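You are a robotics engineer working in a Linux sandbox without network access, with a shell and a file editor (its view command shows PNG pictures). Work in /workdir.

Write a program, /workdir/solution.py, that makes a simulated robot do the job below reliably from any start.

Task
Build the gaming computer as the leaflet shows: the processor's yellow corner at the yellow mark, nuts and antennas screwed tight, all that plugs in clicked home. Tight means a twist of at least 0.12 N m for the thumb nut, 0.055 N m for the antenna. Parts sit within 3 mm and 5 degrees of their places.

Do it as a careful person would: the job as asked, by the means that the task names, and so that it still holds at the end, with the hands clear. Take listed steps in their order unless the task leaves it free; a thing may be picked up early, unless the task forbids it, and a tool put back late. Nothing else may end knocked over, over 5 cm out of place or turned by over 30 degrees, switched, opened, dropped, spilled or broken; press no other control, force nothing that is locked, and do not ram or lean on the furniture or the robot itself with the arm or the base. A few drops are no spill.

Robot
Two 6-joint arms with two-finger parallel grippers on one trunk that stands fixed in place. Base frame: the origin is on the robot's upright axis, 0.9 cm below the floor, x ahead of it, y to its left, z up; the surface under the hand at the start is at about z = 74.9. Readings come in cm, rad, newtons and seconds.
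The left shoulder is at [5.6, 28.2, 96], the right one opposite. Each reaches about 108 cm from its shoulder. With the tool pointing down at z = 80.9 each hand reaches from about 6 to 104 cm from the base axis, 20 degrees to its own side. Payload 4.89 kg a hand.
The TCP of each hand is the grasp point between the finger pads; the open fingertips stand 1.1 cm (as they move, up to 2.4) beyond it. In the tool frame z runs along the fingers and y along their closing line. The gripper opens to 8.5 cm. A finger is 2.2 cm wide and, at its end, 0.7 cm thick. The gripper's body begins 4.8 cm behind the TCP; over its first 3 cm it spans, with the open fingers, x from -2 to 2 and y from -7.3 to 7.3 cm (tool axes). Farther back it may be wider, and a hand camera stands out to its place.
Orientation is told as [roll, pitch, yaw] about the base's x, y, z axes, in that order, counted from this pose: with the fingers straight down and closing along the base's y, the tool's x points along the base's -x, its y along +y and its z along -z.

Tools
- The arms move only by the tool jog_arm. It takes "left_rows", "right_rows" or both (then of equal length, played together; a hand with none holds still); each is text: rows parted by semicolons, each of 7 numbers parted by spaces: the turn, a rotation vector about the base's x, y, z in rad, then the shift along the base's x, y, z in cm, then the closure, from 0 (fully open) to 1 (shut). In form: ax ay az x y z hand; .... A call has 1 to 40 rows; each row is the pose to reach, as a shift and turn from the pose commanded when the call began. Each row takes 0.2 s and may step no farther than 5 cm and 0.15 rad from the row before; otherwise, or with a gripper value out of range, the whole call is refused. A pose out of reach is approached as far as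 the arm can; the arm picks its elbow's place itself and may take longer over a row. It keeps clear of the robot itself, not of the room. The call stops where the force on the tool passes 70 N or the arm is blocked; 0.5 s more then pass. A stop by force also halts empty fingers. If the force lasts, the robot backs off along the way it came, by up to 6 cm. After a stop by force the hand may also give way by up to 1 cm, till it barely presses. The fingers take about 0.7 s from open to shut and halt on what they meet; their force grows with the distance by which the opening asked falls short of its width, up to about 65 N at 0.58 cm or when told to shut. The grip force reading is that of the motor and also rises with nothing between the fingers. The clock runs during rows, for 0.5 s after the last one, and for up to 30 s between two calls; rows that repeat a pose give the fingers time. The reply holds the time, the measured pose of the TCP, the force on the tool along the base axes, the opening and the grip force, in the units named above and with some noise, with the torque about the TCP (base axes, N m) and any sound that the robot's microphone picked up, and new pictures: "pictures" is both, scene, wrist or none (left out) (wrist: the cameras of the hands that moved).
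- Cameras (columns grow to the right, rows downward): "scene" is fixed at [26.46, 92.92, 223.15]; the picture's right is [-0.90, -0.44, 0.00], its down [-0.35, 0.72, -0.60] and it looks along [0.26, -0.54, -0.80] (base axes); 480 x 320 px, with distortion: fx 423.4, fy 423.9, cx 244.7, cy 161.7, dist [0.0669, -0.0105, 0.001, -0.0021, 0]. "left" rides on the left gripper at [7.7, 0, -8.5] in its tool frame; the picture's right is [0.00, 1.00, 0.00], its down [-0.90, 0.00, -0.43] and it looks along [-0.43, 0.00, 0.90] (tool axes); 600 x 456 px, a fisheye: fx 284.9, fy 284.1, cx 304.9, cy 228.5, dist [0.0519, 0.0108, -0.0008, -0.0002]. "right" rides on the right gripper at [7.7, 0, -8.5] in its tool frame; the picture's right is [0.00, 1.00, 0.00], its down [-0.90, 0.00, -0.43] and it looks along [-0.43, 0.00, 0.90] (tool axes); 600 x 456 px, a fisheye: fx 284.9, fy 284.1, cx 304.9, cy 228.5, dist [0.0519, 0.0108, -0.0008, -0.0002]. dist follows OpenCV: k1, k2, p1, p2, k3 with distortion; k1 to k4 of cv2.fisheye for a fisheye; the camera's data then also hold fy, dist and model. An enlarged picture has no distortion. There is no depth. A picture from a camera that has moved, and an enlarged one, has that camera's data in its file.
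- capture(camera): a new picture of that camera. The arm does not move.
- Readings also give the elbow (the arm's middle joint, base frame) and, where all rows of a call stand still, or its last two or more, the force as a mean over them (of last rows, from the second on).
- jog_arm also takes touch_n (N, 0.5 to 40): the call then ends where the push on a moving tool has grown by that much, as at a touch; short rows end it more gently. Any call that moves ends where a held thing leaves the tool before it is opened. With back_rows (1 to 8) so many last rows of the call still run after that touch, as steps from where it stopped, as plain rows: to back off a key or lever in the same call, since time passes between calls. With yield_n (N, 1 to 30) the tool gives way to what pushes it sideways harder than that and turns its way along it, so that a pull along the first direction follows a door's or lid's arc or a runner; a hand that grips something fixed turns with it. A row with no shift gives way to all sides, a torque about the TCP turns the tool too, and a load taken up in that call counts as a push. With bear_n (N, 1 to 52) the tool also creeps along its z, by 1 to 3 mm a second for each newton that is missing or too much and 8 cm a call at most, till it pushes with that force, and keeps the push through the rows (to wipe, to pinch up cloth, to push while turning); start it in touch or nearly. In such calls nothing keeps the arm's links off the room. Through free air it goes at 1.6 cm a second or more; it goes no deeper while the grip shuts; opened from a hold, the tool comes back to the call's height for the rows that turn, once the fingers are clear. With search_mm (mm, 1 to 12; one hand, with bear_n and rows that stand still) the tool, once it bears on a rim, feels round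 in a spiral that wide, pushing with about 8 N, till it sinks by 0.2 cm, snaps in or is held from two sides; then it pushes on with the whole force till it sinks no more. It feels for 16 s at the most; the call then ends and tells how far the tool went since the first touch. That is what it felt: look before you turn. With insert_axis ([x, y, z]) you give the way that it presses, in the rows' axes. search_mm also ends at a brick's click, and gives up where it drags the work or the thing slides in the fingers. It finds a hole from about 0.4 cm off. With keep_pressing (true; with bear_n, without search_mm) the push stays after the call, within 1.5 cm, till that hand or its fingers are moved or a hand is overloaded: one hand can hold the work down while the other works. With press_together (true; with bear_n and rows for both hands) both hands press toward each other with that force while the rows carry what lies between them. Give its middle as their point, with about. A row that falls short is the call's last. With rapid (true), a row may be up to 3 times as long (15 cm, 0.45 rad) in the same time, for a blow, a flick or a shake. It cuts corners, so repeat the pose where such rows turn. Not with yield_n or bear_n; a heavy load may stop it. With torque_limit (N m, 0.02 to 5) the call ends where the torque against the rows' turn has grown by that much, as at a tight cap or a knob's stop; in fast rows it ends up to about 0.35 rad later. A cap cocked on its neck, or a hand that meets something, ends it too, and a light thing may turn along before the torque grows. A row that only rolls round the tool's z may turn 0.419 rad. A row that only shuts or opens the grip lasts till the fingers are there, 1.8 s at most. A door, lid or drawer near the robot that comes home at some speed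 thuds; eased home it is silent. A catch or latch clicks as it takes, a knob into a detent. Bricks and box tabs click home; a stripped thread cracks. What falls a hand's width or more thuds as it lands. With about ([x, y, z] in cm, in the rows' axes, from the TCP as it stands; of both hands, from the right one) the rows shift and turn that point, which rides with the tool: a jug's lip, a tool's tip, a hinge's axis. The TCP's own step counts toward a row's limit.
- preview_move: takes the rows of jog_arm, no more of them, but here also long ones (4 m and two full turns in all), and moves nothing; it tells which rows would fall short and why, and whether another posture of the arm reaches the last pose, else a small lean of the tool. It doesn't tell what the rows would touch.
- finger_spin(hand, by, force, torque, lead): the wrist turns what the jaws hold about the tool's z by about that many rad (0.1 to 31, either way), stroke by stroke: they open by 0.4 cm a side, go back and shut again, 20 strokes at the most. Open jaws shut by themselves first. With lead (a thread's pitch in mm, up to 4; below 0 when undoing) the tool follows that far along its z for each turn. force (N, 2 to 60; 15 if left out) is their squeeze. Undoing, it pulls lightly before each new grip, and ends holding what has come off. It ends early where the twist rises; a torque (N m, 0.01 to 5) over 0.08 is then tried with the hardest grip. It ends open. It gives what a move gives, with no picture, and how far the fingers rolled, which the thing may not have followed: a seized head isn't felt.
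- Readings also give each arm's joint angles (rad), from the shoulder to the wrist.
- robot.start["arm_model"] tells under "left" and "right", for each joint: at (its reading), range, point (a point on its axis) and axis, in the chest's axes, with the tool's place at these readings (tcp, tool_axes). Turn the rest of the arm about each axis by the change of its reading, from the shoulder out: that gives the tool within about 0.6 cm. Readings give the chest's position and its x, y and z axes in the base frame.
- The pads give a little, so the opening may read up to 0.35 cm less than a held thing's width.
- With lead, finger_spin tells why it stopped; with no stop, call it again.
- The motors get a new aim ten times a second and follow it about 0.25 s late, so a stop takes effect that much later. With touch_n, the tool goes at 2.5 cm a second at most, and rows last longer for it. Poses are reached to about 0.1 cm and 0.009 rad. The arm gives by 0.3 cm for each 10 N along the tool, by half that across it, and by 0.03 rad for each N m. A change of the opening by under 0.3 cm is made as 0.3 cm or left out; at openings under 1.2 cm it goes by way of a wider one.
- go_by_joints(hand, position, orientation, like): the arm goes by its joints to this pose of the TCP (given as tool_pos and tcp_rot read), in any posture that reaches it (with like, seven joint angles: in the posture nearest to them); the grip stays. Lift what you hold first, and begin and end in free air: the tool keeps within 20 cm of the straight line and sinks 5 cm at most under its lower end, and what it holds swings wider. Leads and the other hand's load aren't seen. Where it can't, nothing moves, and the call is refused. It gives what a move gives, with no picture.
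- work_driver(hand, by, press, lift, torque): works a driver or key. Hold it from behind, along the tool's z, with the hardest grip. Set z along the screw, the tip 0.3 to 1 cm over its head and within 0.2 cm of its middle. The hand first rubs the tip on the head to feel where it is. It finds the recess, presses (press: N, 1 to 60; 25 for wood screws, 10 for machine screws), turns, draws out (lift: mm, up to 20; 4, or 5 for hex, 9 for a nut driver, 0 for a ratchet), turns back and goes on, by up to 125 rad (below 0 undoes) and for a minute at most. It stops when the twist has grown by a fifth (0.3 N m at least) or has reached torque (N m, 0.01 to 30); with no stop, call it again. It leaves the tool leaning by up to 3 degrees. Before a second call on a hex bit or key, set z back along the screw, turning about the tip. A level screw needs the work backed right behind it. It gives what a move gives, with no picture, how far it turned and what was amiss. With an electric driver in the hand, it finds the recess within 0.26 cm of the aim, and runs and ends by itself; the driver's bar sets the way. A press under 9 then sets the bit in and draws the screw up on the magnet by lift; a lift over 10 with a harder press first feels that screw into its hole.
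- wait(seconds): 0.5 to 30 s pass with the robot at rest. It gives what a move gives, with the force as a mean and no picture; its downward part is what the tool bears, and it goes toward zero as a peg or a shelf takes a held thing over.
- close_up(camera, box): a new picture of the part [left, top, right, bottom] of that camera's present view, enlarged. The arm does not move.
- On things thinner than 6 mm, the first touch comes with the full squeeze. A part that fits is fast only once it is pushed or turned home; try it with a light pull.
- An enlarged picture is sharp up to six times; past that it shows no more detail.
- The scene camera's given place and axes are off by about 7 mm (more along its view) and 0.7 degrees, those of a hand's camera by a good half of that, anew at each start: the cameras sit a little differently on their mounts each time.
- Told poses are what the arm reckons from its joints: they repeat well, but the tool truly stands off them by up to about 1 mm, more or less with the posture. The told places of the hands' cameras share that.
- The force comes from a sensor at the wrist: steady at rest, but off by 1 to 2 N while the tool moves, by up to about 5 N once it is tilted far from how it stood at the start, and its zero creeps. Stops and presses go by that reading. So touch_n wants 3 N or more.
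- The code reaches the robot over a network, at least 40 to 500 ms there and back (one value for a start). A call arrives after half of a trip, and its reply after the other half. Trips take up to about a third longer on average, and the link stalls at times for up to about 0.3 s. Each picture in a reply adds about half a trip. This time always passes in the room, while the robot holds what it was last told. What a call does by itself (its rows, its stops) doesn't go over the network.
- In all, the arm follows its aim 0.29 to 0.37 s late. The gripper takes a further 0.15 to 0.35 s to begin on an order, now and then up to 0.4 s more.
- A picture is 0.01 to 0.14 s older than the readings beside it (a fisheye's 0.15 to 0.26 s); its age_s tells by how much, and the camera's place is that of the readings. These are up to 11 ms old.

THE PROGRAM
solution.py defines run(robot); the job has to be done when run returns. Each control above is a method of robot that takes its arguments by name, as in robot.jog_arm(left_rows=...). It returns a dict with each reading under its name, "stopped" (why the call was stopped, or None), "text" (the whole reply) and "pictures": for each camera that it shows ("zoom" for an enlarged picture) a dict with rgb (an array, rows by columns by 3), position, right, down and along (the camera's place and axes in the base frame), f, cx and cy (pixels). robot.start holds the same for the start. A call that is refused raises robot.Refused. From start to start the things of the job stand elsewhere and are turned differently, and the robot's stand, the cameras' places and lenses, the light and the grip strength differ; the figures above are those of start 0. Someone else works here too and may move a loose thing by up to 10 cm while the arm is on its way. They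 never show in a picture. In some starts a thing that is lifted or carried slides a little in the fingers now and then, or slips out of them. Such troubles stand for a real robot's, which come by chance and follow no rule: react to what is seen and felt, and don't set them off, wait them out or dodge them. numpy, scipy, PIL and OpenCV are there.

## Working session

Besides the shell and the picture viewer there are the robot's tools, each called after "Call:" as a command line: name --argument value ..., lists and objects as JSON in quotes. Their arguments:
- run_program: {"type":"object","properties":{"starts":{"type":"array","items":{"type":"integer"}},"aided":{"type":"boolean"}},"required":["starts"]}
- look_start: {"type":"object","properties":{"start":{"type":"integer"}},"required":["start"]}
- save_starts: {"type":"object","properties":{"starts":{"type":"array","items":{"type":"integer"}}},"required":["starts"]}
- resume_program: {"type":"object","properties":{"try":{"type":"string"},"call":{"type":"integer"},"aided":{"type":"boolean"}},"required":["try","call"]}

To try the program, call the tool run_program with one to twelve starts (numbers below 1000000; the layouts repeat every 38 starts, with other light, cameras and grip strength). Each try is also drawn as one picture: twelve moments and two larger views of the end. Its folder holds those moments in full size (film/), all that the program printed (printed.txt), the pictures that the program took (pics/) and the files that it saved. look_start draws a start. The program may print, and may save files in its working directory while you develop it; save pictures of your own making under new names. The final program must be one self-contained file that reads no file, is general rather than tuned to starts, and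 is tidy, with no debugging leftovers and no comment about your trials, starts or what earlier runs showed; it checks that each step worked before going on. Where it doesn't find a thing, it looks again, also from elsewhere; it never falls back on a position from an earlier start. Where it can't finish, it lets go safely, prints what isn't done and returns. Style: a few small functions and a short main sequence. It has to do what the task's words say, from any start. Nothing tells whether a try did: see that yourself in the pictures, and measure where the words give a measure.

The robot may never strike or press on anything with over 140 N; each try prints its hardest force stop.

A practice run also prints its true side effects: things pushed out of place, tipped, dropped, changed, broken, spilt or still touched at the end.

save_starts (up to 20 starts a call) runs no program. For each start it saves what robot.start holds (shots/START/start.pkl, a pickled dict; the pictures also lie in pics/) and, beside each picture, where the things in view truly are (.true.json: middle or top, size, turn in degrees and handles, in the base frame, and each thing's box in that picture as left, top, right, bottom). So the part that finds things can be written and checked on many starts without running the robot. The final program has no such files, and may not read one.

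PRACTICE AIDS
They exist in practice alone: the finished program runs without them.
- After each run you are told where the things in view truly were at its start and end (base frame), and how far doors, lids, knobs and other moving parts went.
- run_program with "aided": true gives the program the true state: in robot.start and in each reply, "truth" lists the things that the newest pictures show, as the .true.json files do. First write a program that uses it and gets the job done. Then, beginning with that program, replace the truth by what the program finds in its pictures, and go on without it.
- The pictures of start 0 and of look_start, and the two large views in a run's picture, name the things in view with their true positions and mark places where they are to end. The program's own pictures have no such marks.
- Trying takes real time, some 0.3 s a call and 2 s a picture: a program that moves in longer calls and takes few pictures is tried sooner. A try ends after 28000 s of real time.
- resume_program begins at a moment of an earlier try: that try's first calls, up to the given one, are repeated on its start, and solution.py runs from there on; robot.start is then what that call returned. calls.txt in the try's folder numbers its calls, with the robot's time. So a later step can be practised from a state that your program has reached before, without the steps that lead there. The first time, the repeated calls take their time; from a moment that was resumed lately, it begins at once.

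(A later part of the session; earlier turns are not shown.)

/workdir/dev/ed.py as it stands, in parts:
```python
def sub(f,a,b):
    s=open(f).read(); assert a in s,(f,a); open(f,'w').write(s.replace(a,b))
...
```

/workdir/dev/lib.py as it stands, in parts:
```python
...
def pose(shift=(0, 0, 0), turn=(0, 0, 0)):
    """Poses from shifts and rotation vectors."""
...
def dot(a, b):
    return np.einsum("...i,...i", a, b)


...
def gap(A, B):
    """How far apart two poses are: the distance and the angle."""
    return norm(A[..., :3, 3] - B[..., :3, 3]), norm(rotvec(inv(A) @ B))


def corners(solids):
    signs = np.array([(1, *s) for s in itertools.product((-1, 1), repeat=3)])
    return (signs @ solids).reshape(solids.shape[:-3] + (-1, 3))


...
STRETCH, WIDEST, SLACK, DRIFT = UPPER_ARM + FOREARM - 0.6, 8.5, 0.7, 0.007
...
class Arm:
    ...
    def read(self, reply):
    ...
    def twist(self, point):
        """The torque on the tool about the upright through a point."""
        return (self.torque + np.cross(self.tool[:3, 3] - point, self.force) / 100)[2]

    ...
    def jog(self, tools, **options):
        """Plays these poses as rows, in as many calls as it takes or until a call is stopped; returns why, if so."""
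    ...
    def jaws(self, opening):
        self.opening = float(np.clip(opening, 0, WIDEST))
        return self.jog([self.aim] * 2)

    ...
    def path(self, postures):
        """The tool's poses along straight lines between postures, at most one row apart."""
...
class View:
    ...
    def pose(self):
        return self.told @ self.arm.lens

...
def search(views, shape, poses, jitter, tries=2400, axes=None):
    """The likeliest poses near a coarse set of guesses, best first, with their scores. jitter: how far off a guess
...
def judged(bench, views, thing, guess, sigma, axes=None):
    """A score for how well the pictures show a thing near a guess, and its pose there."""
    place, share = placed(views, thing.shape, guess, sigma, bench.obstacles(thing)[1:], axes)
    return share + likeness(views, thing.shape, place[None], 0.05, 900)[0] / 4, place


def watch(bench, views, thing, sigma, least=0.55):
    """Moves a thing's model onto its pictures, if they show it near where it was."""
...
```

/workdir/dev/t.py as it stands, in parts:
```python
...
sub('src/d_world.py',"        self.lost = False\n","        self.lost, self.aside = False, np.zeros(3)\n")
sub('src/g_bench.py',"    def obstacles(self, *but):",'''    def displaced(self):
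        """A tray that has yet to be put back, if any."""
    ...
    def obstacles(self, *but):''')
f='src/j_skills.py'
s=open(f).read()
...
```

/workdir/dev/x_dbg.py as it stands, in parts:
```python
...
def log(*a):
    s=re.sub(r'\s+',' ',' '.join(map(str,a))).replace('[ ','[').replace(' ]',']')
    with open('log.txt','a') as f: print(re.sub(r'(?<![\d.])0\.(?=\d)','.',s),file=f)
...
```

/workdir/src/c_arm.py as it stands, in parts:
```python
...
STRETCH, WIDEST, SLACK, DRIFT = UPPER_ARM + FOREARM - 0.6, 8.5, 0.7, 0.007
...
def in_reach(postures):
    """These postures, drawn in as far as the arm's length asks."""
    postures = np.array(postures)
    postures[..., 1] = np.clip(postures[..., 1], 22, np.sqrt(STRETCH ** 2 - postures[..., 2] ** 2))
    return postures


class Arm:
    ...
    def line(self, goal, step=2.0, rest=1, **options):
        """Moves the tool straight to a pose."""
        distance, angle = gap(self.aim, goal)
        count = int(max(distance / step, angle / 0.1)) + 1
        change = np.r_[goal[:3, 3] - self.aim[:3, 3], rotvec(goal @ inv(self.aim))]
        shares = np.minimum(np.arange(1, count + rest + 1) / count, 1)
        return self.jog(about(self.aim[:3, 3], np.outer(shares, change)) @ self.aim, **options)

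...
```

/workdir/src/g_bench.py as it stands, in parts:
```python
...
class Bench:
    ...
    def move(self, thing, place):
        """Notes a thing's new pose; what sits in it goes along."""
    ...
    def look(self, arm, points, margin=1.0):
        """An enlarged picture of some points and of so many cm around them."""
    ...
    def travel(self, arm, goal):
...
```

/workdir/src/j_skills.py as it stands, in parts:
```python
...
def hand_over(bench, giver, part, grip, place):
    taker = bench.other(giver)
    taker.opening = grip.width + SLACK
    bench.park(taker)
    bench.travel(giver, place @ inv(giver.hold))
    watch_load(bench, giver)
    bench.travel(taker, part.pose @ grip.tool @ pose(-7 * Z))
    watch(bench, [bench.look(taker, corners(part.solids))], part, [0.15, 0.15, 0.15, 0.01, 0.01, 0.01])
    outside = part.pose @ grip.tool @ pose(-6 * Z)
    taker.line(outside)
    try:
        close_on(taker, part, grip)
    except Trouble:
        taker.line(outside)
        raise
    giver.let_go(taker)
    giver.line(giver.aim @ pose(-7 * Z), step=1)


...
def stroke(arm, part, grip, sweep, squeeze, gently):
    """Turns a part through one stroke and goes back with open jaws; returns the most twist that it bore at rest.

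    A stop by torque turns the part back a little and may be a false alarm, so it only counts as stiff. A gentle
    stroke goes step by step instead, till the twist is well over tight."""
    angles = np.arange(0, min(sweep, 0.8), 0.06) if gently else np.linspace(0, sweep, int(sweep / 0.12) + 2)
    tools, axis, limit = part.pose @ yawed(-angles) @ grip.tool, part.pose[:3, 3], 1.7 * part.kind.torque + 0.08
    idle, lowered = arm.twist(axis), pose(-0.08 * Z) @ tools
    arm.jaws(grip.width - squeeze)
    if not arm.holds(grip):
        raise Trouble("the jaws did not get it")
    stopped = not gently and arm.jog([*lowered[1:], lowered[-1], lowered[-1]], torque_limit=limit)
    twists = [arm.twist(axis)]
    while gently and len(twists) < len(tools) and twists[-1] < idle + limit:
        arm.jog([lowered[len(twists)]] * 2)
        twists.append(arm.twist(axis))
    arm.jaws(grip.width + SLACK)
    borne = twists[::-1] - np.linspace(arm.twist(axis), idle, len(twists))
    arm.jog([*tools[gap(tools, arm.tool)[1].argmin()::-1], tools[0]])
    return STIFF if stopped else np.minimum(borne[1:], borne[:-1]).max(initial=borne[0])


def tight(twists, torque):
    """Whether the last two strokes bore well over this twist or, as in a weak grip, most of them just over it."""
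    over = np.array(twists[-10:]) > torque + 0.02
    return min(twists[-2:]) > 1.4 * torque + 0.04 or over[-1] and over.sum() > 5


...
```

```bash
cd /workdir; cat > /tmp/e1.py <<'EOF'
import sys; sys.path.insert(0,'dev')
from ed import sub,cut
J='src/j_skills.py'
sub(J,'''returns the most twist that it bore at rest.

    A stop by torque turns the part back a little and may be a false alarm, so it only counts as stiff. A gentle
    stroke goes step by step instead, till the twist is well over tight."""''','''returns the twist that it bore at rest.

    A stop by torque turns the part back a little and may be a false alarm, so it only counts as stiff. A gentle
    stroke goes step by step instead, pauses while the twist is well over tight, and averages its last readings."""''')
sub(J,'''    twists = [arm.twist(axis)]
    while gently and len(twists) < len(tools) and twists[-1] < idle + limit:
        arm.jog([lowered[len(twists)]] * 2)
        twists.append(arm.twist(axis))
    arm.jaws(grip.width + SLACK)
    borne = twists[::-1] - np.linspace(arm.twist(axis), idle, len(twists))
''','''    steps, twists = [0], [arm.twist(axis)]
    for _ in range(13 if gently else 0):
        steps.append(min(steps[-1] + (twists[-1] < idle + limit), len(tools) - 1))
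        arm.jog([lowered[steps[-1]]] * 2)
        twists.append(arm.twist(axis))
    arm.jaws(grip.width + SLACK)
    borne = twists - np.interp(steps, [0, steps[-1]], [idle, arm.twist(axis)])
''')
sub(J,'np.minimum(borne[1:], borne[:-1]).max(initial=borne[0])','borne[-8:].mean()')
sub(J,'''as in a weak grip, most of them just over it."""
    over = np.array(twists[-10:]) > torque + 0.02
    return min(twists[-2:]) > 1.4 * torque + 0.04 or over[-1] and over.sum() > 5
''','''as in a weak grip, the last ten just over it."""
    return min(twists[-2:]) > 1.4 * torque + 0.04 or sum(twists[-10:]) / 10 > torque + 0.02
''')
sub(J,'''    watch(bench, [bench.look(taker, corners(part.solids))], part, [0.15, 0.15, 0.15, 0.01, 0.01, 0.01])
''','''    view = bench.look(taker, corners(part.solids))
    score, seen = judged(bench, [view], part, part.pose, [0.15, 0.15, 0.15, 0.01, 0.01, 0.01])
    bench.move(part, seen if score > 0.55 else part.pose)
''')
G='src/g_bench.py'
EOF
cat dev/ed.py; grep -c . /tmp/e1.py; for r in runs/035_* runs/028_* runs/027_*; do grep -A12 'hand_over' $r/log.txt | grep -B1 -A0 -E '^watch' >/dev/null; done; python - <<'EOF'
import glob,re
for f in sorted(glob.glob('/workdir/runs/02[5-8]_*/log.txt')+glob.glob('/workdir/runs/035_*/log.txt')):
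    L=open(f).read().split('\n'); ho=False; st=0
    for l in L:
        if l.startswith('plan'): ho='hand_over' in l; st=0
        if ho and l.startswith('in_grip'): st=1; g=l
        if ho and st and l.startswith('watch'): print(f.split('/')[3], re.search(r'TRUE \[.*?\]',g).group(0) if 'TRUE' in g else '', l[6:140]); st=0
EOF
```

```text
def sub(f,a,b):
    s=open(f).read(); assert a in s,(f,a); open(f,'w').write(s.replace(a,b))
def cut(f,a,b,new=''):
    s=open(f).read(); i=s.index(a); j=s.index(b,i); open(f,'w').write(s[:i]+new+s[j:])
35
025_start1 TRUE [-.03 -.12 0.] graphics card .60/.88 .53/.84 [.09 -.02 .02] [-.4 -.2 .2] TRUE [-.12 -.09 -.02] tilt 77
025_start10 TRUE [-.07 .19 .03] graphics card .68/.90 .63/.88 [-.03 .14 .08] [.1 .2 -.2] TRUE [-.04 -.06 -.05] tilt 12
025_start17 TRUE [.03 .03 -.01] graphics card .39/.69 .39/.69 [.06 -.01 -.04] [-.1 .1 -.1] TRUE [-.03 .04 .03] tilt 14
025_start19 TRUE [.05 .01 .03] graphics card .48/.71 .47/.67 [.05 -0. -.07] [.2 .4 -.3] TRUE [-0. .01 -.01] tilt 18
025_start23 TRUE [-.11 .02 -.02] graphics card .49/.72 .48/.71 [-.01 .06 -.03] [0. -0. .3] TRUE [-.1 -.04 .02] tilt 65
025_start4 TRUE [.03 0. .08] graphics card .57/.83 .59/.83 [.08 -.02 .06] [.2 .1 -.3] TRUE [-.05 -.08 .02] tilt 23
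025_start42 TRUE [.07 .05 -.07] graphics card .52/.75 .50/.70 [.01 -.02 0.] [-.1 .1 -.2] TRUE [.06 .08 -.07] tilt 10
025_start45 TRUE [-.02 -0. -.11] graphics card .44/.70 .43/.70 [-.05 -.02 -.12] [-.4 .3 -.2] TRUE [.03 .01 .01] tilt 85
025_start48 TRUE [-.04 .06 .03] graphics card .57/.88 .55/.87 [-.04 -.06 .08] [-.3 -.1 -.1] TRUE [.11 .13 -.04] tilt 89
025_start55 TRUE [0. .05 0.] graphics card .45/.71 .44/.73 [.06 .04 .01] [.1 .3 -.3] TRUE [-.06 .01 -.01] tilt 10
026_start39 TRUE [-.05 .07 .11] graphics card .52/.80 .54/.82 [-.01 -.03 .26] [.9 -.9 -.2] TRUE [-.04 -0. -.05] tilt 74
026_start45 TRUE [-.13 .06 .03] graphics card .46/.59 .47/.62 [.04 .05 .15] [-.3 -.5 -.3] TRUE [-.17 .01 -.12] tilt 131
026_start45 TRUE [-.04 .03 -.15] graphics card .60/.86 .63/.94 [.04 .08 -.09] [-.2 -.2 .3] TRUE [-.07 .04 .04] tilt 20
026_start57 TRUE [-0. .05 .06] graphics card .48/.77 .44/.70 [.02 -.09 .11] [.4 .2 -0.] TRUE [-.03 .14 -.05] tilt 35
026_start61 TRUE [-.02 -.09 .09] graphics card .56/.79 .55/.81 [.08 -.1 .07] [-.1 .1 .2] TRUE [-.1 .01 .02] tilt 20
026_start80 TRUE [-.05 -.04 .01] graphics card .47/.75 .47/.77 [.01 -.05 .07] [-0. .3 -.1] TRUE [-.06 .01 -.06] tilt 23
026_start82 TRUE [-.03 -0. -.03] graphics card .38/.61 .44/.65 [.13 .12 -.03] [.1 -.5 .4] TRUE [-.15 -.12 -0.] tilt 93
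026_start82 TRUE [-.19 -.03 .12] graphics card .57/.86 .56/.81 [-.05 -.07 .04] [-.2 -.4 -.1] TRUE [-.04 -.05 .08] tilt 28
026_start86 TRUE [.03 .02 -.03] graphics card .53/.78 .57/.88 [.09 -.04 .01] [-.1 .2 -.3] TRUE [-.06 -.04 -.04] tilt 16
026_start93 TRUE [-0. -0. -.03] graphics card .48/.74 .45/.71 [-.06 .06 -.02] [-.1 .3 -.3] TRUE [.05 -.06 -.01] tilt 82
027_start100 TRUE [.04 .06 .04] graphics card .56/.77 .59/.82 [-.04 .01 .02] [.1 .4 0.] TRUE [.08 .05 .02] tilt 67
027_start100 TRUE [.06 .02 .03] graphics card .46/.79 .43/.76 [.04 .05 -.01] [-.3 0. -0.] TRUE [.02 -.03 .04] tilt 20
027_start120 TRUE [-.04 .1 -0.] sound card .52/.59 .56/.64 [-.03 .03 .08] [0. -.2 -0.] TRUE [-.01 .07 -.09] tilt 90
027_start120 TRUE [-.01 .01 -.05] sound card .74/1.09 .72/1.06 [-.01 -.05 -.13] [-0. -.2 -.1] TRUE [-.01 .17 .08] tilt 131
027_start120 TRUE [-.04 .08 -.07] graphics card .45/.70 .54/.85 [-.04 .05 .16] [-1. 1. -.9] TRUE [0. -.06 -.24] tilt 30
027_start77 TRUE [-.02 .07 .01] graphics card .55/.84 .53/.77 [.06 .09 .06] [.1 .1 -.2] TRUE [-.09 -.02 -.05] tilt 19
027_start79 TRUE [0. .01 -.01] graphics card .60/.81 .55/.78 [-.02 -.06 .01] [-.3 -.1 .1] TRUE [.02 .07 -.02] tilt 80
027_start84 TRUE [-.05 .03 .1] graphics card .40/.65 .41/.66 [.04 .03 .04] [-.1 -.1 -.4] TRUE [-.09 0. .06] tilt 70
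027_start88 TRUE [.03 .11 .09] second memory stick .58/.81 .56/.80 [.01 .01 .03] [.2 -.2 -.3] TRUE [.03 .1 .03] tilt 42
027_start88 TRUE [-.01 .11 .04] sound card .78/1.14 .77/1.17 [-.06 .03 .11] [.1 -0. -.1] TRUE [.05 .07 -.08] tilt 64
027_start88 TRUE [-.06 .05 .07] graphics card .55/.91 .56/.84 [-.03 -.04 .09] [-.3 .2 -.1] TRUE [-.03 -0. -.01] tilt 21
027_start89 TRUE [.02 -.07 -0.] graphics card .51/.76 .53/.76 [.05 -.04 .07] [-.2 -0. .1] TRUE [-.03 -.02 -.08] tilt 27
027_start92 TRUE [-.01 .04 -.06] graphics card .36/.60 .38/.66 [-.01 -.14 -.06] [-.3 -.6 -.1] TRUE [-0. .18 0.] tilt 79
027_start97 TRUE [-.09 .02 .14] graphics card .60/.79 .62/.81 [0. .02 .03] [.4 .4 .4] TRUE [-.09 0. .01] tilt 78
027_start97 TRUE [-.03 .15 -.04] graphics card .54/.80 .60/.85 [.04 .1 -.08] [-.1 .3 -.2] TRUE [-.07 -.05 .04] tilt 30
028_start118 TRUE [.07 .09 .02] graphics card .61/.88 .62/.88 [.09 .03 .05] [0. .2 -.2] TRUE [-.01 .05 -.03] tilt 19
028_start121 TRUE [.09 -.03 -.01] graphics card .44/.69 .43/.65 [.02 .04 -.1] [-.2 .1 .4] TRUE [.07 -.07 .09] tilt 21
028_start124 TRUE [.03 -.05 .01] graphics card .50/.75 .53/.88 [-.04 -.02 .01] [.4 1.2 -.3] TRUE [.06 -.04 -0.] tilt 13
028_start125 TRUE [.03 .07 .15] graphics card .53/.79 .54/.79 [-.05 .03 .14] [-0. .1 -.2] TRUE [.08 .05 .01] tilt 22
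028_start128 TRUE [-.04 -.12 0.] graphics card .41/.62 .39/.59 [.03 -.08 -.1] [-0. .3 .6] TRUE [-.06 -.05 .1] tilt 75
028_start129 TRUE [.01 .05 .05] graphics card .53/.82 .53/.80 [.04 -.03 -.03] [-.2 .2 -.2] TRUE [-.03 .08 .08] tilt 8
028_start131 TRUE [.04 .11 -.2] graphics card .46/.74 .45/.74 [.12 0. -.23] [-.2 -0. -.3] TRUE [-.08 .11 .03] tilt 31
028_start133 TRUE [.01 -.09 -.03] sound card .55/.66 .58/.69 [-.02 -.05 .06] [-.1 .2 .1] TRUE [.03 -.05 -.1] tilt 94
028_start133 TRUE [.08 -.06 -.06] sound card .63/.63 .64/.64 [.03 -.03 -.01] [-.1 -.3 .1] TRUE [.05 -.03 -.04] tilt 90
028_start133 TRUE [-.01 .06 -.07] graphics card .40/.65 .39/.66 [-.06 .01 -.07] [-0. .2 -.3] TRUE [.04 .05 0.] tilt 19
028_start136 TRUE [.06 0. .01] graphics card .46/.69 .52/.76 [.11 .04 .13] [.3 .1 .1] TRUE [-.06 -.04 -.12] tilt 3
028_start137 TRUE [-.03 -.04 -.13] graphics card .48/.71 .42/.68 [.05 -0. -.07] [.1 -.3 .1] TRUE [-.08 -.04 -.06] tilt 77
035_start120 TRUE [-.08 .11 -.01] sound card .47/.47 .45/.45 [0. 0. 0.] [-0. 0. -0.] TRUE [-.08 .01 -.01] tilt 94
035_start120 TRUE [-.07 .13 -0.] sound card .51/.51 .60/.60 [0. 0. 0.] [-0. 0. 0.] TRUE [-.07 .13 -0.] tilt 93
035_start120 TRUE [-.12 .02 .02] sound card .42/.48 .56/.63 [-0. .34 .52] [-1.5 .1 -.5] TRUE [-.12 -.32 -.5] tilt 81
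035_start120 TRUE [.03 -.02 -.07] sound card .62/.87 .67/.97 [-.08 -.02 -.07] [-.2 .4 -.2] TRUE [.11 .1 -.01] tilt 76
035_start120 TRUE [-.02 0. -.11] graphics card .61/.84 .60/.84 [-.04 -.05 -.09] [-0. 0. .1] TRUE [.02 .05 -.02] tilt 117
035_start120 TRUE [-.01 .05 -.04] graphics card .45/.66 .43/.66 [.01 .02 .02] [-.2 -.4 -.1] TRUE [-.03 .03 -.06] tilt 87
035_start128 TRUE [-.07 -.07 .01] graphics card .41/.65 .37/.64 [.02 -.11 -.08] [.4 -.2 .6] TRUE [-.08 .04 .09] tilt 75
035_start131 TRUE [-.02 .03 -.13] graphics card .52/.79 .57/.90 [.03 -.02 -.13] [-.2 .2 -.3] TRUE [-.06 -.05 -0.] tilt 20
035_start134 TRUE [.02 -.04 .04] graphics card .45/.79 .45/.75 [.03 .04 .02] [-0. .6 .1] TRUE [-.01 -.08 .02] tilt 14
035_start160 TRUE [.11 .03 -0.] graphics card .58/.80 .58/.86 [.06 .03 .09] [.1 .5 .2] TRUE [.05 -.1 -.1] tilt 35
035_start169 TRUE [.02 0. .06] graphics card .60/.86 .58/.82 [.03 0. .02] [0. .1 -.4] TRUE [-.01 -.1 .04] tilt 83
035_start173 TRUE [-.02 -.04 -.06] graphics card .46/.61 .47/.62 [-.01 -.12 -.07] [-.2 0. -.2] TRUE [-.01 .08 .01] tilt 135
035_start173 TRUE [-.06 -.07 .05] graphics card .43/.73 .43/.70 [.06 -.02 .04] [-.1 -.4 -.2] TRUE [-.12 .05 0.] tilt 36
035_start89 TRUE [-.01 -.06 .05] graphics card .52/.74 .56/.84 [.08 -.01 .07] [-.4 -.1 -0.] TRUE [-.08 -.05 -.02] tilt 25
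```

```bash
cd /workdir; python - <<'EOF'
s=open('/tmp/e1.py').read()
i=s.index("sub(J,'''    watch(bench, [bench.look(taker")
s=s[:i]+'''
sub(J,"""    bench.travel(taker, part.pose @ grip.tool @ pose(-7 * Z))
    watch(bench, [bench.look(taker, corners(part.solids))], part, [0.15, 0.15, 0.15, 0.01, 0.01, 0.01])
    outside = part.pose @ grip.tool @ pose(-6 * Z)
    taker.line(outside)
""","""    outside = part.pose @ grip.tool @ pose(-7 * Z)
    bench.travel(taker, outside)
""")
G='src/g_bench.py'
sub(G,"""            if attempt > 5:
""","""            if attempt == 6:
                vias = arm.vias[::-1]
            elif attempt > 6:
""")
sub(G,"""            tools = arm.path([ends[0], *in_reach(vias)[:3 * attempt], ends[1]])
""","""            tools = arm.path([ends[0], *in_reach(vias)[:3 * attempt], ends[1]])
""")
sub(G,""".all():
                return tools
""",""".all():
                arm.vias = vias
                return tools
""")
sub(G,"as straight as can be; None if there is none.","as straight as can be, else the way that the arm came; None if there is none.")
sub(G,"""            reached = np.dot((1, 20), gap(tools, arm.tool)).argmin()
            arm.line(tools[max(reached - 3, 0)])
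""","""            back = tools[max(np.dot((1, 20), gap(tools, arm.tool)).argmin() - 3, 0)::-1]
            arm.line(back[0])
            arm.jog(back)
""")
sub('src/c_arm.py',"        self.aim, self.opening = self.tool, WIDEST\\n","        self.aim, self.opening, self.vias = self.tool, WIDEST, np.zeros((0, 6))\\n")
'''
exec(s)
EOF
grep -n "7 \* Z\|6 \* Z" src/i_moves.py; cat dev/blob.py; cat dev/x_cfg.py dev/x_sub.py
```

```text
86:        a, b = (arm.solids(place @ grip.tool @ pose([0 * Z, -7 * Z]), gripper(grip.width + SLACK))
import sys,pickle,base64
def items(p):
    with open(p,'rb') as f:
        while True:
            try: yield pickle.load(f)
            except EOFError: return
if __name__=='__main__':
    st=[s for s in items(sys.argv[1]+'/snaps.pkl') if s['n']==int(sys.argv[2])][0]
    open('/workdir/dev/x_blob.py','w').write('BLOB=%r\n'%base64.b64encode(pickle.dumps(st)))
ALWAYS=['graphics card','first memory stick','second memory stick']
DROPS=[]
CAP=2200
DR=np.random.default_rng(0); DROP=set(); SUB=set()
@wrap
def _look_around(old,b):
    global DR
    DR=np.random.default_rng(int(abs(sum(b.robot.start['left_tool_pos']))*100)); old(b)
    SUB.update(ALWAYS); 
    for group in DROPS: DROP.add(str(DR.choice(group)))
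    SUB.update(DROP)
    if any('nut' in n or 'fan' in n for n in SUB): SUB.update(['cooler'])
    if 'cooler' in SUB: SUB.add('processor')
@wrap
def _install(old,b,p):
    if p.name not in SUB: return
    FINDS[0]=0
    try: old(b,p)
    except Trouble as e: log('TROUBLE',N[0],'GAVE UP'); clear_hands(b)
FINDS=[0]
@wrap
def _best_find(old,*a):
    FINDS[0]+=1
    if FINDS[0]>(9 if a[1].name!='graphics card' else 22): raise Trouble('too many looks',cost=100)
    return old(*a)
_travel=Bench.travel
def travel(b,arm,goal):
    if arm.load and arm.load.name in DROP:
        DROP.remove(arm.load.name); tools=b.route(arm,goal); i=DR.integers(min(len(tools),12)); log('DROP at',i,len(tools))
        arm.jog(tools[:i+1]); arm.opening=arm.width+1; arm.jog([tools[i]]+[[*tools,goal][i+1]]*3)
    _travel(b,arm,goal)
Bench.travel=travel
```

```bash
cd /workdir; cat src/i_moves.py; sed -n '/^@dataclass/,$p' src/b_shapes.py; cat src/d_world.py
```

```text
# ---------------------------------------------------------------------------------------------------- planning

@dataclass
class Move:
    """What an arm does next with a part: the grip that it takes, if any, a skill and where that leads."""
    cost: float
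    arm: Arm
    grip: Grips
    skill: callable
    goal: tuple


def first_grips(bench, part, arm, grips):
    """The grips by which an arm can take a part where it is, or the one by which it holds it."""
    if part.holder in bench.arms:
        return replace(arm.grip, cost=np.float64(0))[None] if part.holder is arm else grips[:0]
    turns = part.turns if part.kind.torque else part.turns[:1]
    costs = grip_costs(arm, grips, part.pose @ turns, bench.obstacles(part)) + part.whim(len(grips))
    return cheapest(replace(grips, tool=turns[costs.argmin(0)] @ grips.tool), costs)


def seat_costs(bench, part, arm, grips):
    """What the grips cost at the seat, for each turn in which the part fits; the leaflet's turn is preferred."""
    seats = pose(0.2 * Z) @ part.home @ part.turns
    costs = grip_costs(arm, grips, seats, bench.obstacles(part)) + np.where(grips.mounts, 0, np.inf)
    costs[1:] += 0 if part.kind.torque else 3 if part.kind.clicks else 12
    return costs


def mountings(bench, part, starts):
    for arm, grips in starts.items():
        costs = seat_costs(bench, part, arm, grips)
        if np.isfinite(costs).any():
            turn, grip = np.unravel_index(costs.argmin(), costs.shape)
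            yield Move(costs.min(), arm, grips[grip], mount, (part.turns[turn],))


def free_places(bench, part):
    """Poses in which a part could stand on the table or on the floor of a tray."""
    points = bench.scattered(2)
    points[:, 2] = bench.ground(points, part)
    points = points[points[:, 2] < bench.frame.pose[2, 3] + 0.6]
    places = pose(points) @ yawed(RANDOM.uniform(-np.pi, np.pi, len(points)))
    x, y, _ = part.size / 2 + 1
    return places[clearance(carry(places, box(-x, x, -y, y, 0.2, 12)[None]), bench.obstacles(part), 0.2) > 0.1][:150]


def relays(bench, part, starts, ends):
    """Setting a part down on its foot where it can be taken anew for mounting."""
    foot = part.shape.solids[part.shape.solids[:, 0, 2].argmin()]
    places = free_places(bench, part)
    if len(places) and 2 * norm(foot[1:3]).min() > 0.12 * part.size[2]:
        obstacles = bench.obstacles(part)
        onward = np.hstack([grip_costs(arm, grips.some(60), places, obstacles) for arm, grips in ends.items()])
        for arm, grips in starts.items():
            grips = grips.some(60)
            costs = grip_costs(arm, grips, places, obstacles) + onward.min(1, initial=np.inf)[:, None] + 3
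            if np.isfinite(costs).any():
                place, grip = np.unravel_index(costs.argmin(), costs.shape)
                yield Move(costs.min(), arm, grips[grip], set_down, (places[place],))


def passing_costs(givers, takers):
    """What it costs to pass a part from each giver's grip to each taker's; infinite where the hands would meet."""
    def swept(grips):
        return np.concatenate([carry(grips.tool @ pose(-back * Z), grips.hands()[:, 4:]) for back in (0, 5)], 1)

    if not len(givers) or not len(takers):
        return np.full((1, len(givers)), np.inf)
    hands = swept(givers)
    room = np.array([clearance(hands, hand, 3) for hand in swept(takers)])
    return np.where(room > 0.7, takers.cost[:, None] + givers.cost + 4 + 0.7 * (3 - room) ** 2, np.inf)


def meeting(bench, part, giver, given, taken):
    """A pose of the part over the table at which both hands can hold it with ease; None if there is none."""
    arms, count = (giver, bench.other(giver)), 8000
    points = RANDOM.uniform([62, -20, 14], [86, 20, 28], (count, 3)) + bench.frame.pose[2, 3] * Z
    places = pose(points, Rotation.random(count, RANDOM).as_rotvec()) @ pose(-part.middle)
    strain = 0.02 * points[:, 2] + 0.2 * np.maximum(7 - bench.inland(points), 0)
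    for arm, grip in zip(arms, (given, taken)):
        strain += (arm.posture(places @ grip.tool)[:, 3:] - [0.6, 0, 0]) ** 2 @ [1, 1.5, 0.08]
        strain[arm.spare(places @ grip.tool) < 5] = np.inf
    places = places[np.argsort(strain)[:min(np.isfinite(strain).sum(), 80)]]
    for place in places:
        a, b = (arm.solids(place @ grip.tool @ pose([0 * Z, -7 * Z]), gripper(grip.width + SLACK))
                for arm, grip in zip(arms, (given, taken)))
        links = np.minimum(clearance(a[:, -7:], b[0], 4), clearance(b[:, -7:], a[0], 4))
        if links.min() >= 4 and clearance(np.concatenate([a, b]), bench.obstacles(part), 3).min() >= 3:
            return place
    return None


def handovers(bench, part, starts, ends):
    """Passing a part to the other hand, which mounts it or passes it back."""
    takers = {arm: grips.some(40) for arm, grips in ends.items()}
    for _ in range(3):
        for arm, grips in starts.items():
            givers, taken = grips.some(60), takers[bench.other(arm)]
            costs = passing_costs(givers, taken)
            for index in np.argsort(costs, axis=None)[:min(np.isfinite(costs).sum(), 4)]:
                taker, giver = np.unravel_index(index, costs.shape)
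                place = meeting(bench, part, arm, givers[giver], taken[taker])
                if place is not None:
                    yield Move(costs[taker, giver], arm, givers[giver], hand_over, (taken[taker], place))
                    break
        between = grips_of(part).some(120)
        takers = {arm: cheapest(between, passing_costs(between, takers[bench.other(arm)].some(12))).some(30)
                  for arm in bench.arms}


def slides_freely(bench, thing, places, *but):
    room = clearance(carry(places[::3], thing.shape.solids), bench.obstacles(thing, *but)[1:], 0.4)
    return room[1:].min() > min(room[0], 0.2) - 0.15 and bench.inland(apply(places[-1], thing.middle), 30) > 2


def swivels(bench, part, place):
    """Pinching a part that rests at a place askew, with jaws that come wide open, and turning it toward the arm."""
    grips = grips_of(part)[from_above(place @ grips_of(part).tool)]
    obstacles = np.concatenate([bench.obstacles(part), carry(place, part.shape.solids)])
    for arm, angle in itertools.product(bench.arms, (0.05, -0.05, 0.18, -0.18, 0.3, -0.3, 0.42, -0.42)):
        places = about((place @ grips.tool)[:, :3, 3], np.r_[0 * Z, angle * Z]) @ place
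        wide = replace(grips, tool=places @ grips.tool, width=np.minimum(grips.width + 9 * abs(angle), WIDEST - 0.2))
        costs = grip_costs(arm, wide, np.eye(4)[None], obstacles)[0] + 30 * angle ** 2 + 8 * abs(angle) / grips.bite
        if np.isfinite(costs).any():
            grip, steps = wide[costs.argmin()], np.arange(0, abs(angle) + 0.3, 0.08)
            motion = about(grip.tool[:3, 3], np.outer(steps, np.r_[0 * Z, np.sign(angle) * Z]))
            free = np.isfinite(grip_costs(arm, grip[None], motion, bench.obstacles(part)))
            motion = motion[:np.append(free, False).argmin()]
            if len(motion) > 3 and slides_freely(bench, part, motion @ place):
                opening = min(grip.width + SLACK, WIDEST)
                yield Move(costs.min(), arm, None, shove, (opening, motion @ grip.tool, motion[-1] @ place))


def fingertips_on(bench, arm, part, inward):
    """Ways to set the shut fingertips just over a part: best near its middle, with room for the arm to sink."""
    middle, axes, halves = part.solids[0, 0], unit(part.solids[0, 1:]), np.maximum(norm(part.solids[0, 1:]) - 1, 0)
    points = middle + np.clip(np.outer((0.3, 1.3, 30), axes @ inward), -halves, halves) @ axes
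    tips = pokes(points * [1, 1, 0] + (part.top + 0.3) * Z)
    on_top, sunk = grip_costs(arm, tips, pose([-0.3 * Z, -1.5 * Z]), bench.obstacles(part))
    return cheapest(tips, on_top[None] + 12 * np.isinf(sunk)).some(60)


def pulls(bench, part):
    """Drawing a part along under the fingertips: to where it can be pinched, or else toward the arm."""
    arm, obstacles = bench.nearest(part.centre), bench.obstacles(part)
    inward = unit((arm.base - part.centre) * [1, 1, 0])
    tips = fingertips_on(bench, arm, part, inward)
    for angle, length in itertools.product(np.arange(24) * np.pi / 12, (1.5, 2.7, 4, 6, 8)) if len(tips) else ():
        motion = pose(np.outer(np.linspace(0, length, 7), apply(yawed(angle), inward)))
        costs, places = grip_costs(arm, tips, pose(-0.3 * Z) @ motion[::3], obstacles).max(0), motion @ part.pose
        if np.isfinite(costs).any() and slides_freely(bench, part, places):
            onward = [swivel.cost + 3 + 0.1 * length for swivel in swivels(bench, part, places[-1])]
            cost = min([13 - 0.4 * length * np.cos(angle), *onward]) + costs.min() / 30
            yield Move(cost, arm, None, pull, (motion @ tips.tool[costs.argmin()], places[-1]))


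def drags(bench, tray, shift, cost):
    """Pulling a tray along the table by one of its narrow stands."""
    grips = Grips.of(row for stand in tray.shape.solids[5:] if norm(stand[1:3]).min() < 1.8
                     for row in side_grips(stand, norm(stand[1:3]).argmin(), Z, 0.55, 0, True))
    places = pose(np.linspace(0 * Z, shift, 7)) @ tray.pose
    for arm in bench.arms if slides_freely(bench, tray, places, *bench.parts) else ():
        costs = grip_costs(arm, grips, places[::3], bench.obstacles(tray)).max(0)
        if np.isfinite(costs).any():
            grip = grips[costs.argmin()]
            goal = tray, grip.width + SLACK, places @ grip.tool, places[-1]
            yield Move(cost + costs.min() / 10, arm, None, drag, goal)


def ways_to_free(bench, part):
    """Turning a part that no hand can take; else drawing it along, or pulling the tray beside it away."""
    moves = list(swivels(bench, part, part.pose))
    if part.setbacks or not any(move.cost < 7 for move in moves):
        moves += pulls(bench, part)
        for tray, angle in itertools.product(bench.trays, (0, 0.5, -0.5)):
            away = apply(yawed(angle), tray.centre - part.centre) * [1, 1, 0]
            if 12 < norm(away) < 30 and norm(tray.aside) < 7:
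                moves += drags(bench, tray, 4.5 * unit(away), 11 + abs(angle))
    return moves


def ways_back(bench, tray):
    """Pulling a tray back to its place, or as near to it as there is room."""
    for share, angle in itertools.product((1, 0.75, 0.5), (0, 0.3, -0.3)):
        yield from drags(bench, tray, apply(yawed(angle), -share * tray.aside), 5 * (abs(angle) - share))


def ways_to_seat(bench, part):
    """The first moves of the ways to bring a part into its seat, as far as it pays to look for them."""
    grips = grips_of(part)
    mounting = grips[grips.mounts]
    moves = list(mountings(bench, part, {arm: first_grips(bench, part, arm, mounting) for arm in bench.arms}))
    if not any(move.cost < 7 for move in moves):
        starts = {arm: first_grips(bench, part, arm, grips) for arm in bench.arms}
        ends = {arm: cheapest(mounting, seat_costs(bench, part, arm, mounting)) for arm in bench.arms}
        moves += relays(bench, part, starts, ends)
        if not any(move.cost < 9 for move in moves):
            moves += handovers(bench, part, starts, ends)
        if not moves and part.holder not in bench.arms and sum(map(len, starts.values())) < 40:
            moves += ways_to_free(bench, part)
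    return moves


@dataclass
class Shape:
    """Edge samples (point, direction, two face normals) with their radii, skin samples (point, normal times area)
    with their colours, boxes that hold the thing and boxes that lie within it."""
    edges: np.ndarray
    radii: np.ndarray
    skin: np.ndarray
    colours: np.ndarray
    solids: np.ndarray
    cores: np.ndarray

    def moved(self, T):
        return Shape(carry(T, self.edges), self.radii, carry(T, self.skin), self.colours, carry(T, self.solids),
                     carry(T, self.cores))


def joined(*shapes):
    return Shape(*(np.concatenate(arrays) for arrays in zip(*(vars(shape).values() for shape in shapes))))


def box(x0, x1, y0, y1, z0, z1):
    low, high = np.array([x0, y0, z0]), np.array([x1, y1, z1])
    return np.vstack([(low + high) / 2, np.diag(abs(high - low) / 2)])


def spread(start, end, step):
    count = max(1, int(norm(end - start) / step))
    return start + np.outer((np.arange(count) + 0.5) / count, end - start)


def prism(outline, z0, z1, colour, core=1.0, radius=0.0):
    """An upright convex prism; with no height, a mark that is printed on a face."""
    low = np.c_[outline, np.full(len(outline), z0)]
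    rise, middle, size = (z1 - z0) * Z, low.mean(0), np.ptp(low, axis=0)
    normals = unit(np.cross(np.roll(low, -1, 0) - low, Z))
    step = np.clip(size[:2].min() / 8, 0.6, 1.5)
    edges, skin = [], []
    for p, q, normal, before in zip(low, np.roll(low, -1, 0), normals, np.roll(normals, 1, 0)):
        lines = [(p + rise, q + rise, Z, normal), (p, q, -Z, normal), (p, p + rise, normal, before)]
        for start, end, a, b in lines if z1 > z0 else [(p, q, Z, Z)]:
            run = unit(end - start)
            edges += [(point, run, a, b) for point in spread(start + radius * run, end - radius * run, 0.3)]
        wall = [point for foot in spread(p, q, step) for point in spread(foot, foot + rise, step)]
        skin += [(point, normal * norm(q - p) * (z1 - z0) / len(wall)) for point in wall if z1 > z0]
    half = size * core / 2
    lid = [point for row in spread(middle - half * X, middle + half * X, step)
           for point in spread(row - half * Y, row + half * Y, step)]
    area = size[0] * size[1] * core / len(lid)
    skin += [(point + rise, Z * area) for point in lid] + [(point, -Z * area) for point in lid if z1 > z0]
    solids, cores = (np.array([np.vstack([middle + rise / 2, np.diag(size * share + rise) / 2])])[:int(z1 > z0)]
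                     for share in (1, core))
    skin = np.array(skin)[:len(skin) if colour else 0]
    return Shape(np.array(edges), np.full(len(edges), radius), skin, np.full(len(skin), colour, "U8"), solids, cores)


def block(x, y, width, depth, z0, z1, colour=None, radius=0.0):
    outline = [x, y] + np.array([(-1, -1), (1, -1), (1, 1), (-1, 1)]) * [width / 2, depth / 2]
    return prism(outline, z0, z1, colour, radius=radius)


def rod(x, y, diameter, z0, z1, colour=None):
    angles = np.linspace(0, 2 * np.pi, 12 if diameter < 1 else 24, endpoint=False)
    return prism([x, y] + diameter / 2 * np.c_[np.cos(angles), np.sin(angles)], z0, z1, colour, core=0.7)


def socket(x, y, width, depth, z0, z1, colour, wall=0.34):
    """A rim with a chamfered mouth, for a plug of the given width and depth."""
    return joined(block(x, y, width + 2 * wall, depth + 2 * wall, z0, z1, colour),
                  block(x, y, width + 0.3, depth + 0.3, z1, z1))


def hull(*sides):
    """A box for the jaws to take that has no edges of its own."""
    return Shape(NOTHING, np.zeros(0), NOTHING[:, :2], np.zeros(0, "U8"), box(*sides)[None], NOTHING)


def corner_mark(x, y, z):
    return prism(np.array([(x, y), (x + 0.7, y), (x, y + 0.7)]), z, z, "yellow", core=0.4)


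def dots(middle, half):
    return middle + np.outer(np.linspace(-1, 1, 30), half)


def tray(*fittings):
    rims = [block(*side, 0, 1.0) for s in (-1, 1) for side in ((12.35 * s, 0, 0.5, 25), (0, 13.35 * s, 23, 0.5))]
    return joined(block(0, 0, 24.4, 26.4, 0, 0.4, "tray"), *rims, *fittings)


POWER_BUTTON = hull(13.2, 14.9, 6.7, 8.4, 3.5, 4.3)
FRAME = joined(
    block(0, 0, 32.9, 20.9, 0.8, 1.2, "grey"), block(-5.32, 0, 21.85, 19.6, 1.84, 2, "board"),
    block(-15, 3.2, 1.59, 12.46, 2, 3.6, "white"), block(11.6, 6.2, 8.36, 6.95, 1.2, 3.58, "grey"),
    block(11.6, -4.8, 8.39, 10, 1.2, 1.8, "grey"), socket(9.8, 6.2, 1.2, 0.45, 3.58, 4.43, "black"),
    socket(-7.8, 3.6, 4, 4, 2, 2.53, "white"), socket(-8.5, -5, 3.4, 3.4, 2, 2.27, "grey", 0.21),
    POWER_BUTTON,
    socket(2.2, -5.8, 5, 0.8, 2, 3, "black"), socket(2.6, -8.7, 2.2, 0.16, 2, 2.8, "black"),
    socket(-8.3, -8.2, 8.4, 0.16, 2, 2.8, "black"), corner_mark(-10.7, 0.7, 2.01),
    *(socket(11.6, y, 7, 0.7, 1.8, 3.61, "black") for y in (-8.2, -4.8, -1.4)),
    *(block(x, 2.6, 0.84, 14, 2, 2.55, "white") for x in (0.8, 3.6)),
    *(rod(x, 3.6, *size, "white") for x in (-12.8, -2.8) for size in ((0.79, 2, 3.02), (0.42, 3.02, 4.55))),
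    *(rod(-15, y, 0.43, 3.6, 4.6, "gold") for y in (-2, 8.5)))
LEFT_TRAY = tray(block(-7, -8.8, 2.4, 2.4, 0.4, 1.2, "grey"))
RIGHT_TRAY = tray(
    block(6.5, -10, 6.36, 2.11, 0.4, 1.51, "grey"), block(6.5, -6.2, 3.55, 1.49, 0.4, 1.32, "grey"),
    block(-0.5, -9, 2.54, 1.8, 0.4, 1.35, "grey"), block(-2, 10.4, 12.6, 4.3, 0.4, 1.33, "grey"),
    *(block(x, -4, 1.49, 14.6, 0.4, 1.1, "grey") for x in (-9.2, -5.2)),
    *(block(6, y, 8.35, 2.04, 0.4, 2.33, "grey") for y in (-2.2, 1.4, 5)))
LEAFLET = joined(block(0, 15.3, 42, 29.7, -0.3, 0, "white").moved(pose(turn=np.pi / 3 * X)), hull(-21, 21, 2, 31, 0, 3))
STANDING = from_axes(X, Z, -Y)


@dataclass
class Kind:
    """A sort of part, upright with the origin under its middle.

    grips: which of its boxes the jaws take to mount it, along which axis, how deep from its top, and at what cost.
    mouth: how high over home it meets its seat. rests: how high it may stay once it has gone in by a light push.
    turns: in how many ways it fits. torque: the twist that counts as tight.
    mistaken: the axis of a half turn after which it looks much the same but doesn't fit.
    telltales: rows of points on it that cross a mark, a notch, lettering or blades, but not after that half turn.
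    sure: the least score in the pictures that nothing else on the table gets."""
    shape: Shape
    grips: tuple
    mouth: float
    rests: float
    turns: int = 1
    clicks: bool = True
    torque: float = 0
    mistaken: tuple = (0, 0, 0)
    telltales: tuple = ()
    sure: float = 0.62


PROCESSOR = Kind(
    joined(block(0, 0, 3.6, 2.92, 0.17, 0.5, "white", 0.06), block(0, 0, 4, 4, 0, 0.17, "board"),
           corner_mark(-1.95, -1.95, 0.18)),
    ((0, 1, 0.3, 0),), 0.3, 0.25, clicks=False, sure=0.77,
    mistaken=(0, 0, 1), telltales=(dots((-1.4, -1.78, 0.18), 0.4 * X),))
COOLER = Kind(
    joined(block(0, 0, 5.5, 10.96, 0.6, 3.2, "grey"), block(0, 0, 4, 4, 0, 0.6, "orange"),
           block(0, 0, 11.53, 1.55, 0.3, 0.6, "white"), *(rod(x, 0, 0.6, 0.6, 0.6) for x in (-5, 5)),
           *(block(0, y, 4, 0.125, 3.2, 3.2) for y in 0.3305 * (np.arange(1, 33) - 16.5)),
           *(block(x, 0, 0.22, 10.96, 3.2, 3.45, "black") for x in (-2.64, 2.64)),
           *(block(0, y, 5.5, d, 3.2, 3.45, "black") for y, d in ((-5.37, 0.22), (0, 0.5), (5.37, 0.22)))),
    ((0, 0, 1.5, 0),), 1.6, 0.4, turns=2, clicks=False)
NUT = Kind(
    joined(rod(0, 0, 1.84, 3, 4.4, "gold"), rod(0, 0, 1.1, 0, 3, "gold"), rod(0, 0, 0.47, 4.4, 4.4)),
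    ((0, 0, 1.2, 0),), 1.2, 0.8, turns=24, clicks=False, torque=0.12)
FAN = Kind(
    joined(block(0, 0, 5, 5, 0, 1.5, "black"), rod(0, 0, 4.7, 1.5, 1.5, "white"), rod(0, 0, 1.7, 1.47, 1.47),
           joined(rod(0, 0, 4.7, 0, 0, "white"), rod(0, 0, 1.7, 0, 0)).moved(DOWN)),
    ((0, 0, 0.9, 0), (0, 1, 0.9, 0)), 0.3, 0.1, turns=4, sure=0.77, mistaken=(1, 0, 0),
    telltales=(np.vstack([dots(1.51 * Z, 2.1 * X), dots((2.1, 2.1, 1.51), 0.1 * X)]), dots(-0.01 * Z, 1.5 * (X + Y))))
HEAT_SINK = Kind(
    joined(hull(-1.7, 1.7, -1.7, 1.7, 0, 1.5), block(0, 0, 3.4, 3.4, 0, 0.23, "blue"),
           *(block(0, 0.41 * n, 3.4, 0.12, 0.23, 1.5, "blue") for n in range(-4, 5))),
    ((0, 0, 1.0, 0), (0, 1, 1.0, 1)), 0.4, 0.2, turns=2)
MEMORY = Kind(
    joined(block(0, 0, 0.66, 13.33, 0.66, 3.62, "red", 0.13), hull(-0.37, 0.37, -5, 5, 0, 3.9),
           block(0, 0, 0.74, 10.05, 3.12, 3.9, "white", 0.05),
           block(0, -2.81, 0.13, 7.71, 0, 0.66, "yellow"), block(0, 4.01, 0.13, 5.31, 0, 0.66, "yellow")),
    ((0, 0, 1.3, 0),), 0.54, 0.35,
    mistaken=(0, 0, 1), telltales=tuple(dots((x, 1.2, 0.25), 0.4 * Y) for x in (-0.08, 0.08)))
SOUND_CARD = Kind(
    joined(block(0, 0, 5.4, 0.16, 0.83, 4.96, "blue"), block(0, 0, 4.6, 1.04, 0.83, 4.55, "white"),
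           block(0, 0, 2.2, 0.16, 0, 0.83, "yellow")),
    ((1, 1, 1.6, 0), (0, 0, 2.2, 1)), 0.79, 0.55, turns=2)
POWER_MODULE = Kind(
    joined(block(0, 0, 5.3, 1.4, 1.08, 3.4, "yellow", 0.13), block(0, 0, 5, 0.8, 0, 1.08, "yellow")),
    ((0, 0, 1.9, 0), (0, 1, 1.9, 0.5)), 0.99, 0.6, turns=2)
GRAPHICS_CARD = Kind(
    joined(hull(-7.5, 7.5, -1.9, 0.42, 0.85, 6.8), hull(-4.2, 4.2, -1.9, 0.42, 0, 6.8),
           block(0, 0, 15, 0.17, 0.85, 6.8, "board"), block(0, -0.99, 14.5, 1.82, 0.9, 6.55, "black", 0.18),
           block(0, 0.25, 14.5, 0.34, 0.9, 6.56, "white"), block(0, -1.02, 10, 1.2, 6.55, 6.69),
           block(-3.69, 0, 1.02, 0.16, 0, 0.85, "yellow"), block(0.66, 0, 7.08, 0.16, 0, 0.85, "yellow"),
           *(rod(x, 3.78, size, 1.9, 1.9, colour).moved(STANDING)
             for x in (-3.6, 3.6) for size, colour in ((5.04, "grey"), (1.63, "orange")))),
    ((0, 1, 2.4, 0),), 0.79, 0.5)
FLASH_KEY = Kind(
    joined(block(0, 0, 1.8, 0.87, 1.12, 5.1, "green", 0.25), block(0, 0, 1.2, 0.45, 0, 1.12, "yellow")),
    ((0, 0, 2.2, 0), (0, 1, 2.2, 0.5)), 0.87, 0.53, turns=2)
ANTENNA = Kind(
    joined(rod(0, 0, 1.27, 1.13, 8.25, "black"), rod(0, 0, 1.3, 0, 1.13, "gold"), hull(-0.3, 0.3, -0.3, 0.3, 8, 8.7)),
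    ((0, 0, 2.2, 0),), 1.0, 0.6, turns=24, clicks=False, torque=0.055, sure=0.72)


def drive(colour):
    return Kind(block(0, 0, 7, 0.7, 0, 10, colour, 0.1), ((0, 0, 2.6, 0), (0, 1, 2.6, 1)), 1.82, 1.4, turns=2,
                mistaken=(1, 0, 0), telltales=tuple(dots((0, y, 7.8), 1.8 * X) for y in (-0.36, 0.36)))


# The leaflet's steps in order: name, kind, tray, place in that tray, seat in the frame or, for a fan, on the cooler.
STEPS = (
    ("processor", PROCESSOR, "left", (-7, -8.8, 1.2), (-7.8, 3.6, 2.3)),
    ("cooler", COOLER, "left", (4.5, -4.5, 0.4), (-7.8, 3.6, 2.8)),
    ("first thumb nut", NUT, "left", (-4.5, -3, 0.4), (-12.8, 3.6, 3.4)),
    ("second thumb nut", NUT, "left", (-9, -3, 0.4), (-2.8, 3.6, 3.4)),
    ("first fan", FAN, "left", (8, 8, 0.4), (0, 2.75, 3.15)),
    ("second fan", FAN, "left", (1.2, 8, 0.4), (0, -2.75, 3.15)),
    ("heat sink", HEAT_SINK, "left", (-6.8, 3.5, 0.4), (-8.5, -5, 2.25)),
    ("first memory stick", MEMORY, "right", (-9.2, -4, 0.45), (0.8, 2.6, 2)),
    ("second memory stick", MEMORY, "right", (-5.2, -4, 0.45), (3.6, 2.6, 2)),
    ("power module", POWER_MODULE, "right", (6.5, -10, 0.45), (2.2, -5.8, 2)),
    ("sound card", SOUND_CARD, "right", (6.5, -6.2, 0.45), (2.6, -8.7, 2)),
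    ("graphics card", GRAPHICS_CARD, "right", (-2, 10.4, 0.45), (-8.3, -8.2, 2)),
    ("purple drive", drive("purple"), "right", (6, -2.2, 0.4), (11.6, -1.4, 1.8)),
    ("orange drive", drive("orange"), "right", (6, 1.4, 0.4), (11.6, -8.2, 1.8)),
    ("teal drive", drive("teal"), "right", (6, 5, 0.4), (11.6, -4.8, 1.8)),
    ("flash key", FLASH_KEY, "right", (-0.5, -9, 0.45), (9.8, 6.2, 3.6)),
    ("first antenna", ANTENNA, "left", (-4.5, 10, 0.4), (-15, 8.5, 3.6)),
    ("second antenna", ANTENNA, "left", (-9, 10, 0.4), (-15, -2, 3.6)))


def fingertip(opening):
    """How far the fingertips stand beyond the TCP."""
    return np.sqrt(5.7 ** 2 - (opening / 2 - 0.6) ** 2) - 3.27


def open_pads():
    """The two pads of the open hand as its camera sees them, in tool axes."""
    angles, tip = np.linspace(0, np.pi / 2, 5), fingertip(8.5)
    corner = [0.61, tip - 0.49] + 0.49 * np.c_[np.cos(angles), np.sin(angles)]
    outline = np.vstack([(-1.1, tip - 3.73), (1.1, tip - 3.73), corner, corner[::-1] * [-1, 1]])
    pad = joined(prism(outline, 4.26, 4.41, None, 0.9), prism(outline, 4.41, 4.92, None, 0.9)).moved(STANDING)
    return joined(pad, pad.moved(pose(turn=np.pi * Z)))


def gripper(opening):
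    """The boxes of a hand in its tool axes: four for the pads, two for their backs, and then the rest."""
    y, tip = opening / 2, fingertip(opening)
    finger = [(0.7, y, y + 0.75, tip - 3.8, tip), (1.1, y, y + 0.75, tip - 3.8, tip - 0.4),
              (0.75, y + 0.7, y + 1.35, tip - 3.9, tip - 0.65),
              (1.45, y + 0.3, 0.85 * y + 3.8, tip - 5.6, tip - 3.8), (2, y + 0.3, 0.5 * y + 5.3, tip - 7.5, tip - 5.6)]
    body = [(-2, 2, -3.8, 3.8, -8, -4.9), (-2, 2, -7.3, 7.3, -10.8, tip - 7.5), (-5.5, 3.3, -3.8, 3.8, -11.6, -7.9),
            (6.2, 9.8, -1.6, 1.6, -12, -8.1), (3, 7, -1.6, 1.6, -13.5, -10), (-3.9, 3.9, -3.9, 3.9, -30, -10.3)]
    return np.array([box(-x, x, side * y0, side * y1, z0, z1) for x, y0, y1, z0, z1 in finger for side in (-1, 1)]
                    + [box(*sides) for sides in body])


# ------------------------------------------------------------------------------------------------------ things

class Thing:
    """Anything on the table. aside: how far the robot itself has moved it from its place."""

    def __init__(self, name, shape, scale, place):
        self.name, self.shape, self.scale, self.pose = name, shape.moved(scaling(scale)), scale, place
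        self.size = np.ptp(corners(self.shape.solids), axis=0)
        self.middle = corners(self.shape.solids).min(0) + self.size / 2
        self.holder, self.lost, self.jostled, self.aside = None, False, False, np.zeros(3)

    @property
    def centre(self):
        return apply(self.pose, self.middle)

    @property
    def solids(self):
        return carry(self.pose, self.shape.solids)

    @property
    def top(self):
        return corners(self.solids)[:, 2].max()


class Part(Thing):
    """A thing to be mounted. holder: the tray, arm or frame that has it now. base: what its seat is on."""

    def __init__(self, name, kind, holder, nest, base, seat):
        super().__init__(name, kind.shape, holder.scale, holder.pose @ pose(np.multiply(nest, holder.scale)))
        self.kind, self.holder, self.base, self.seat = kind, holder, base, pose(np.multiply(seat, holder.scale))
        self.turns = yawed(np.arange(kind.turns) * 2 * np.pi / kind.turns)
        self.flip = about(self.middle, np.r_[0, 0, 0, kind.mistaken] * np.pi)
        self.lost, self.strayed, self.fast = kind is GRAPHICS_CARD, False, False
        self.tries = self.setbacks = 0

    def whim(self, count=None):
        """Random extra costs, so that a plan that keeps failing gives way to another."""
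        return 1.5 * np.clip(self.setbacks - 1, 0, 4) * RANDOM.random(count)

    @property
    def home(self):
        return self.base.pose @ self.seat

    @property
    def offset(self):
        """How far it is from its seat: sideways, upward and in angle."""
        local = inv(self.home) @ self.pose
        angle = np.arccos(min(local[2, 2], 1)) if self.kind.torque else gap(local, self.turns)[1].min()
        return norm(local[:2, 3]), local[2, 3], angle

    @property
    def seated(self):
        limits = 0.5 if self.kind.torque else 0.27, self.kind.rests + 0.15, 0.05 if self.size[2] < 2 else 0.09
        return np.all(np.less(self.offset, limits))
```

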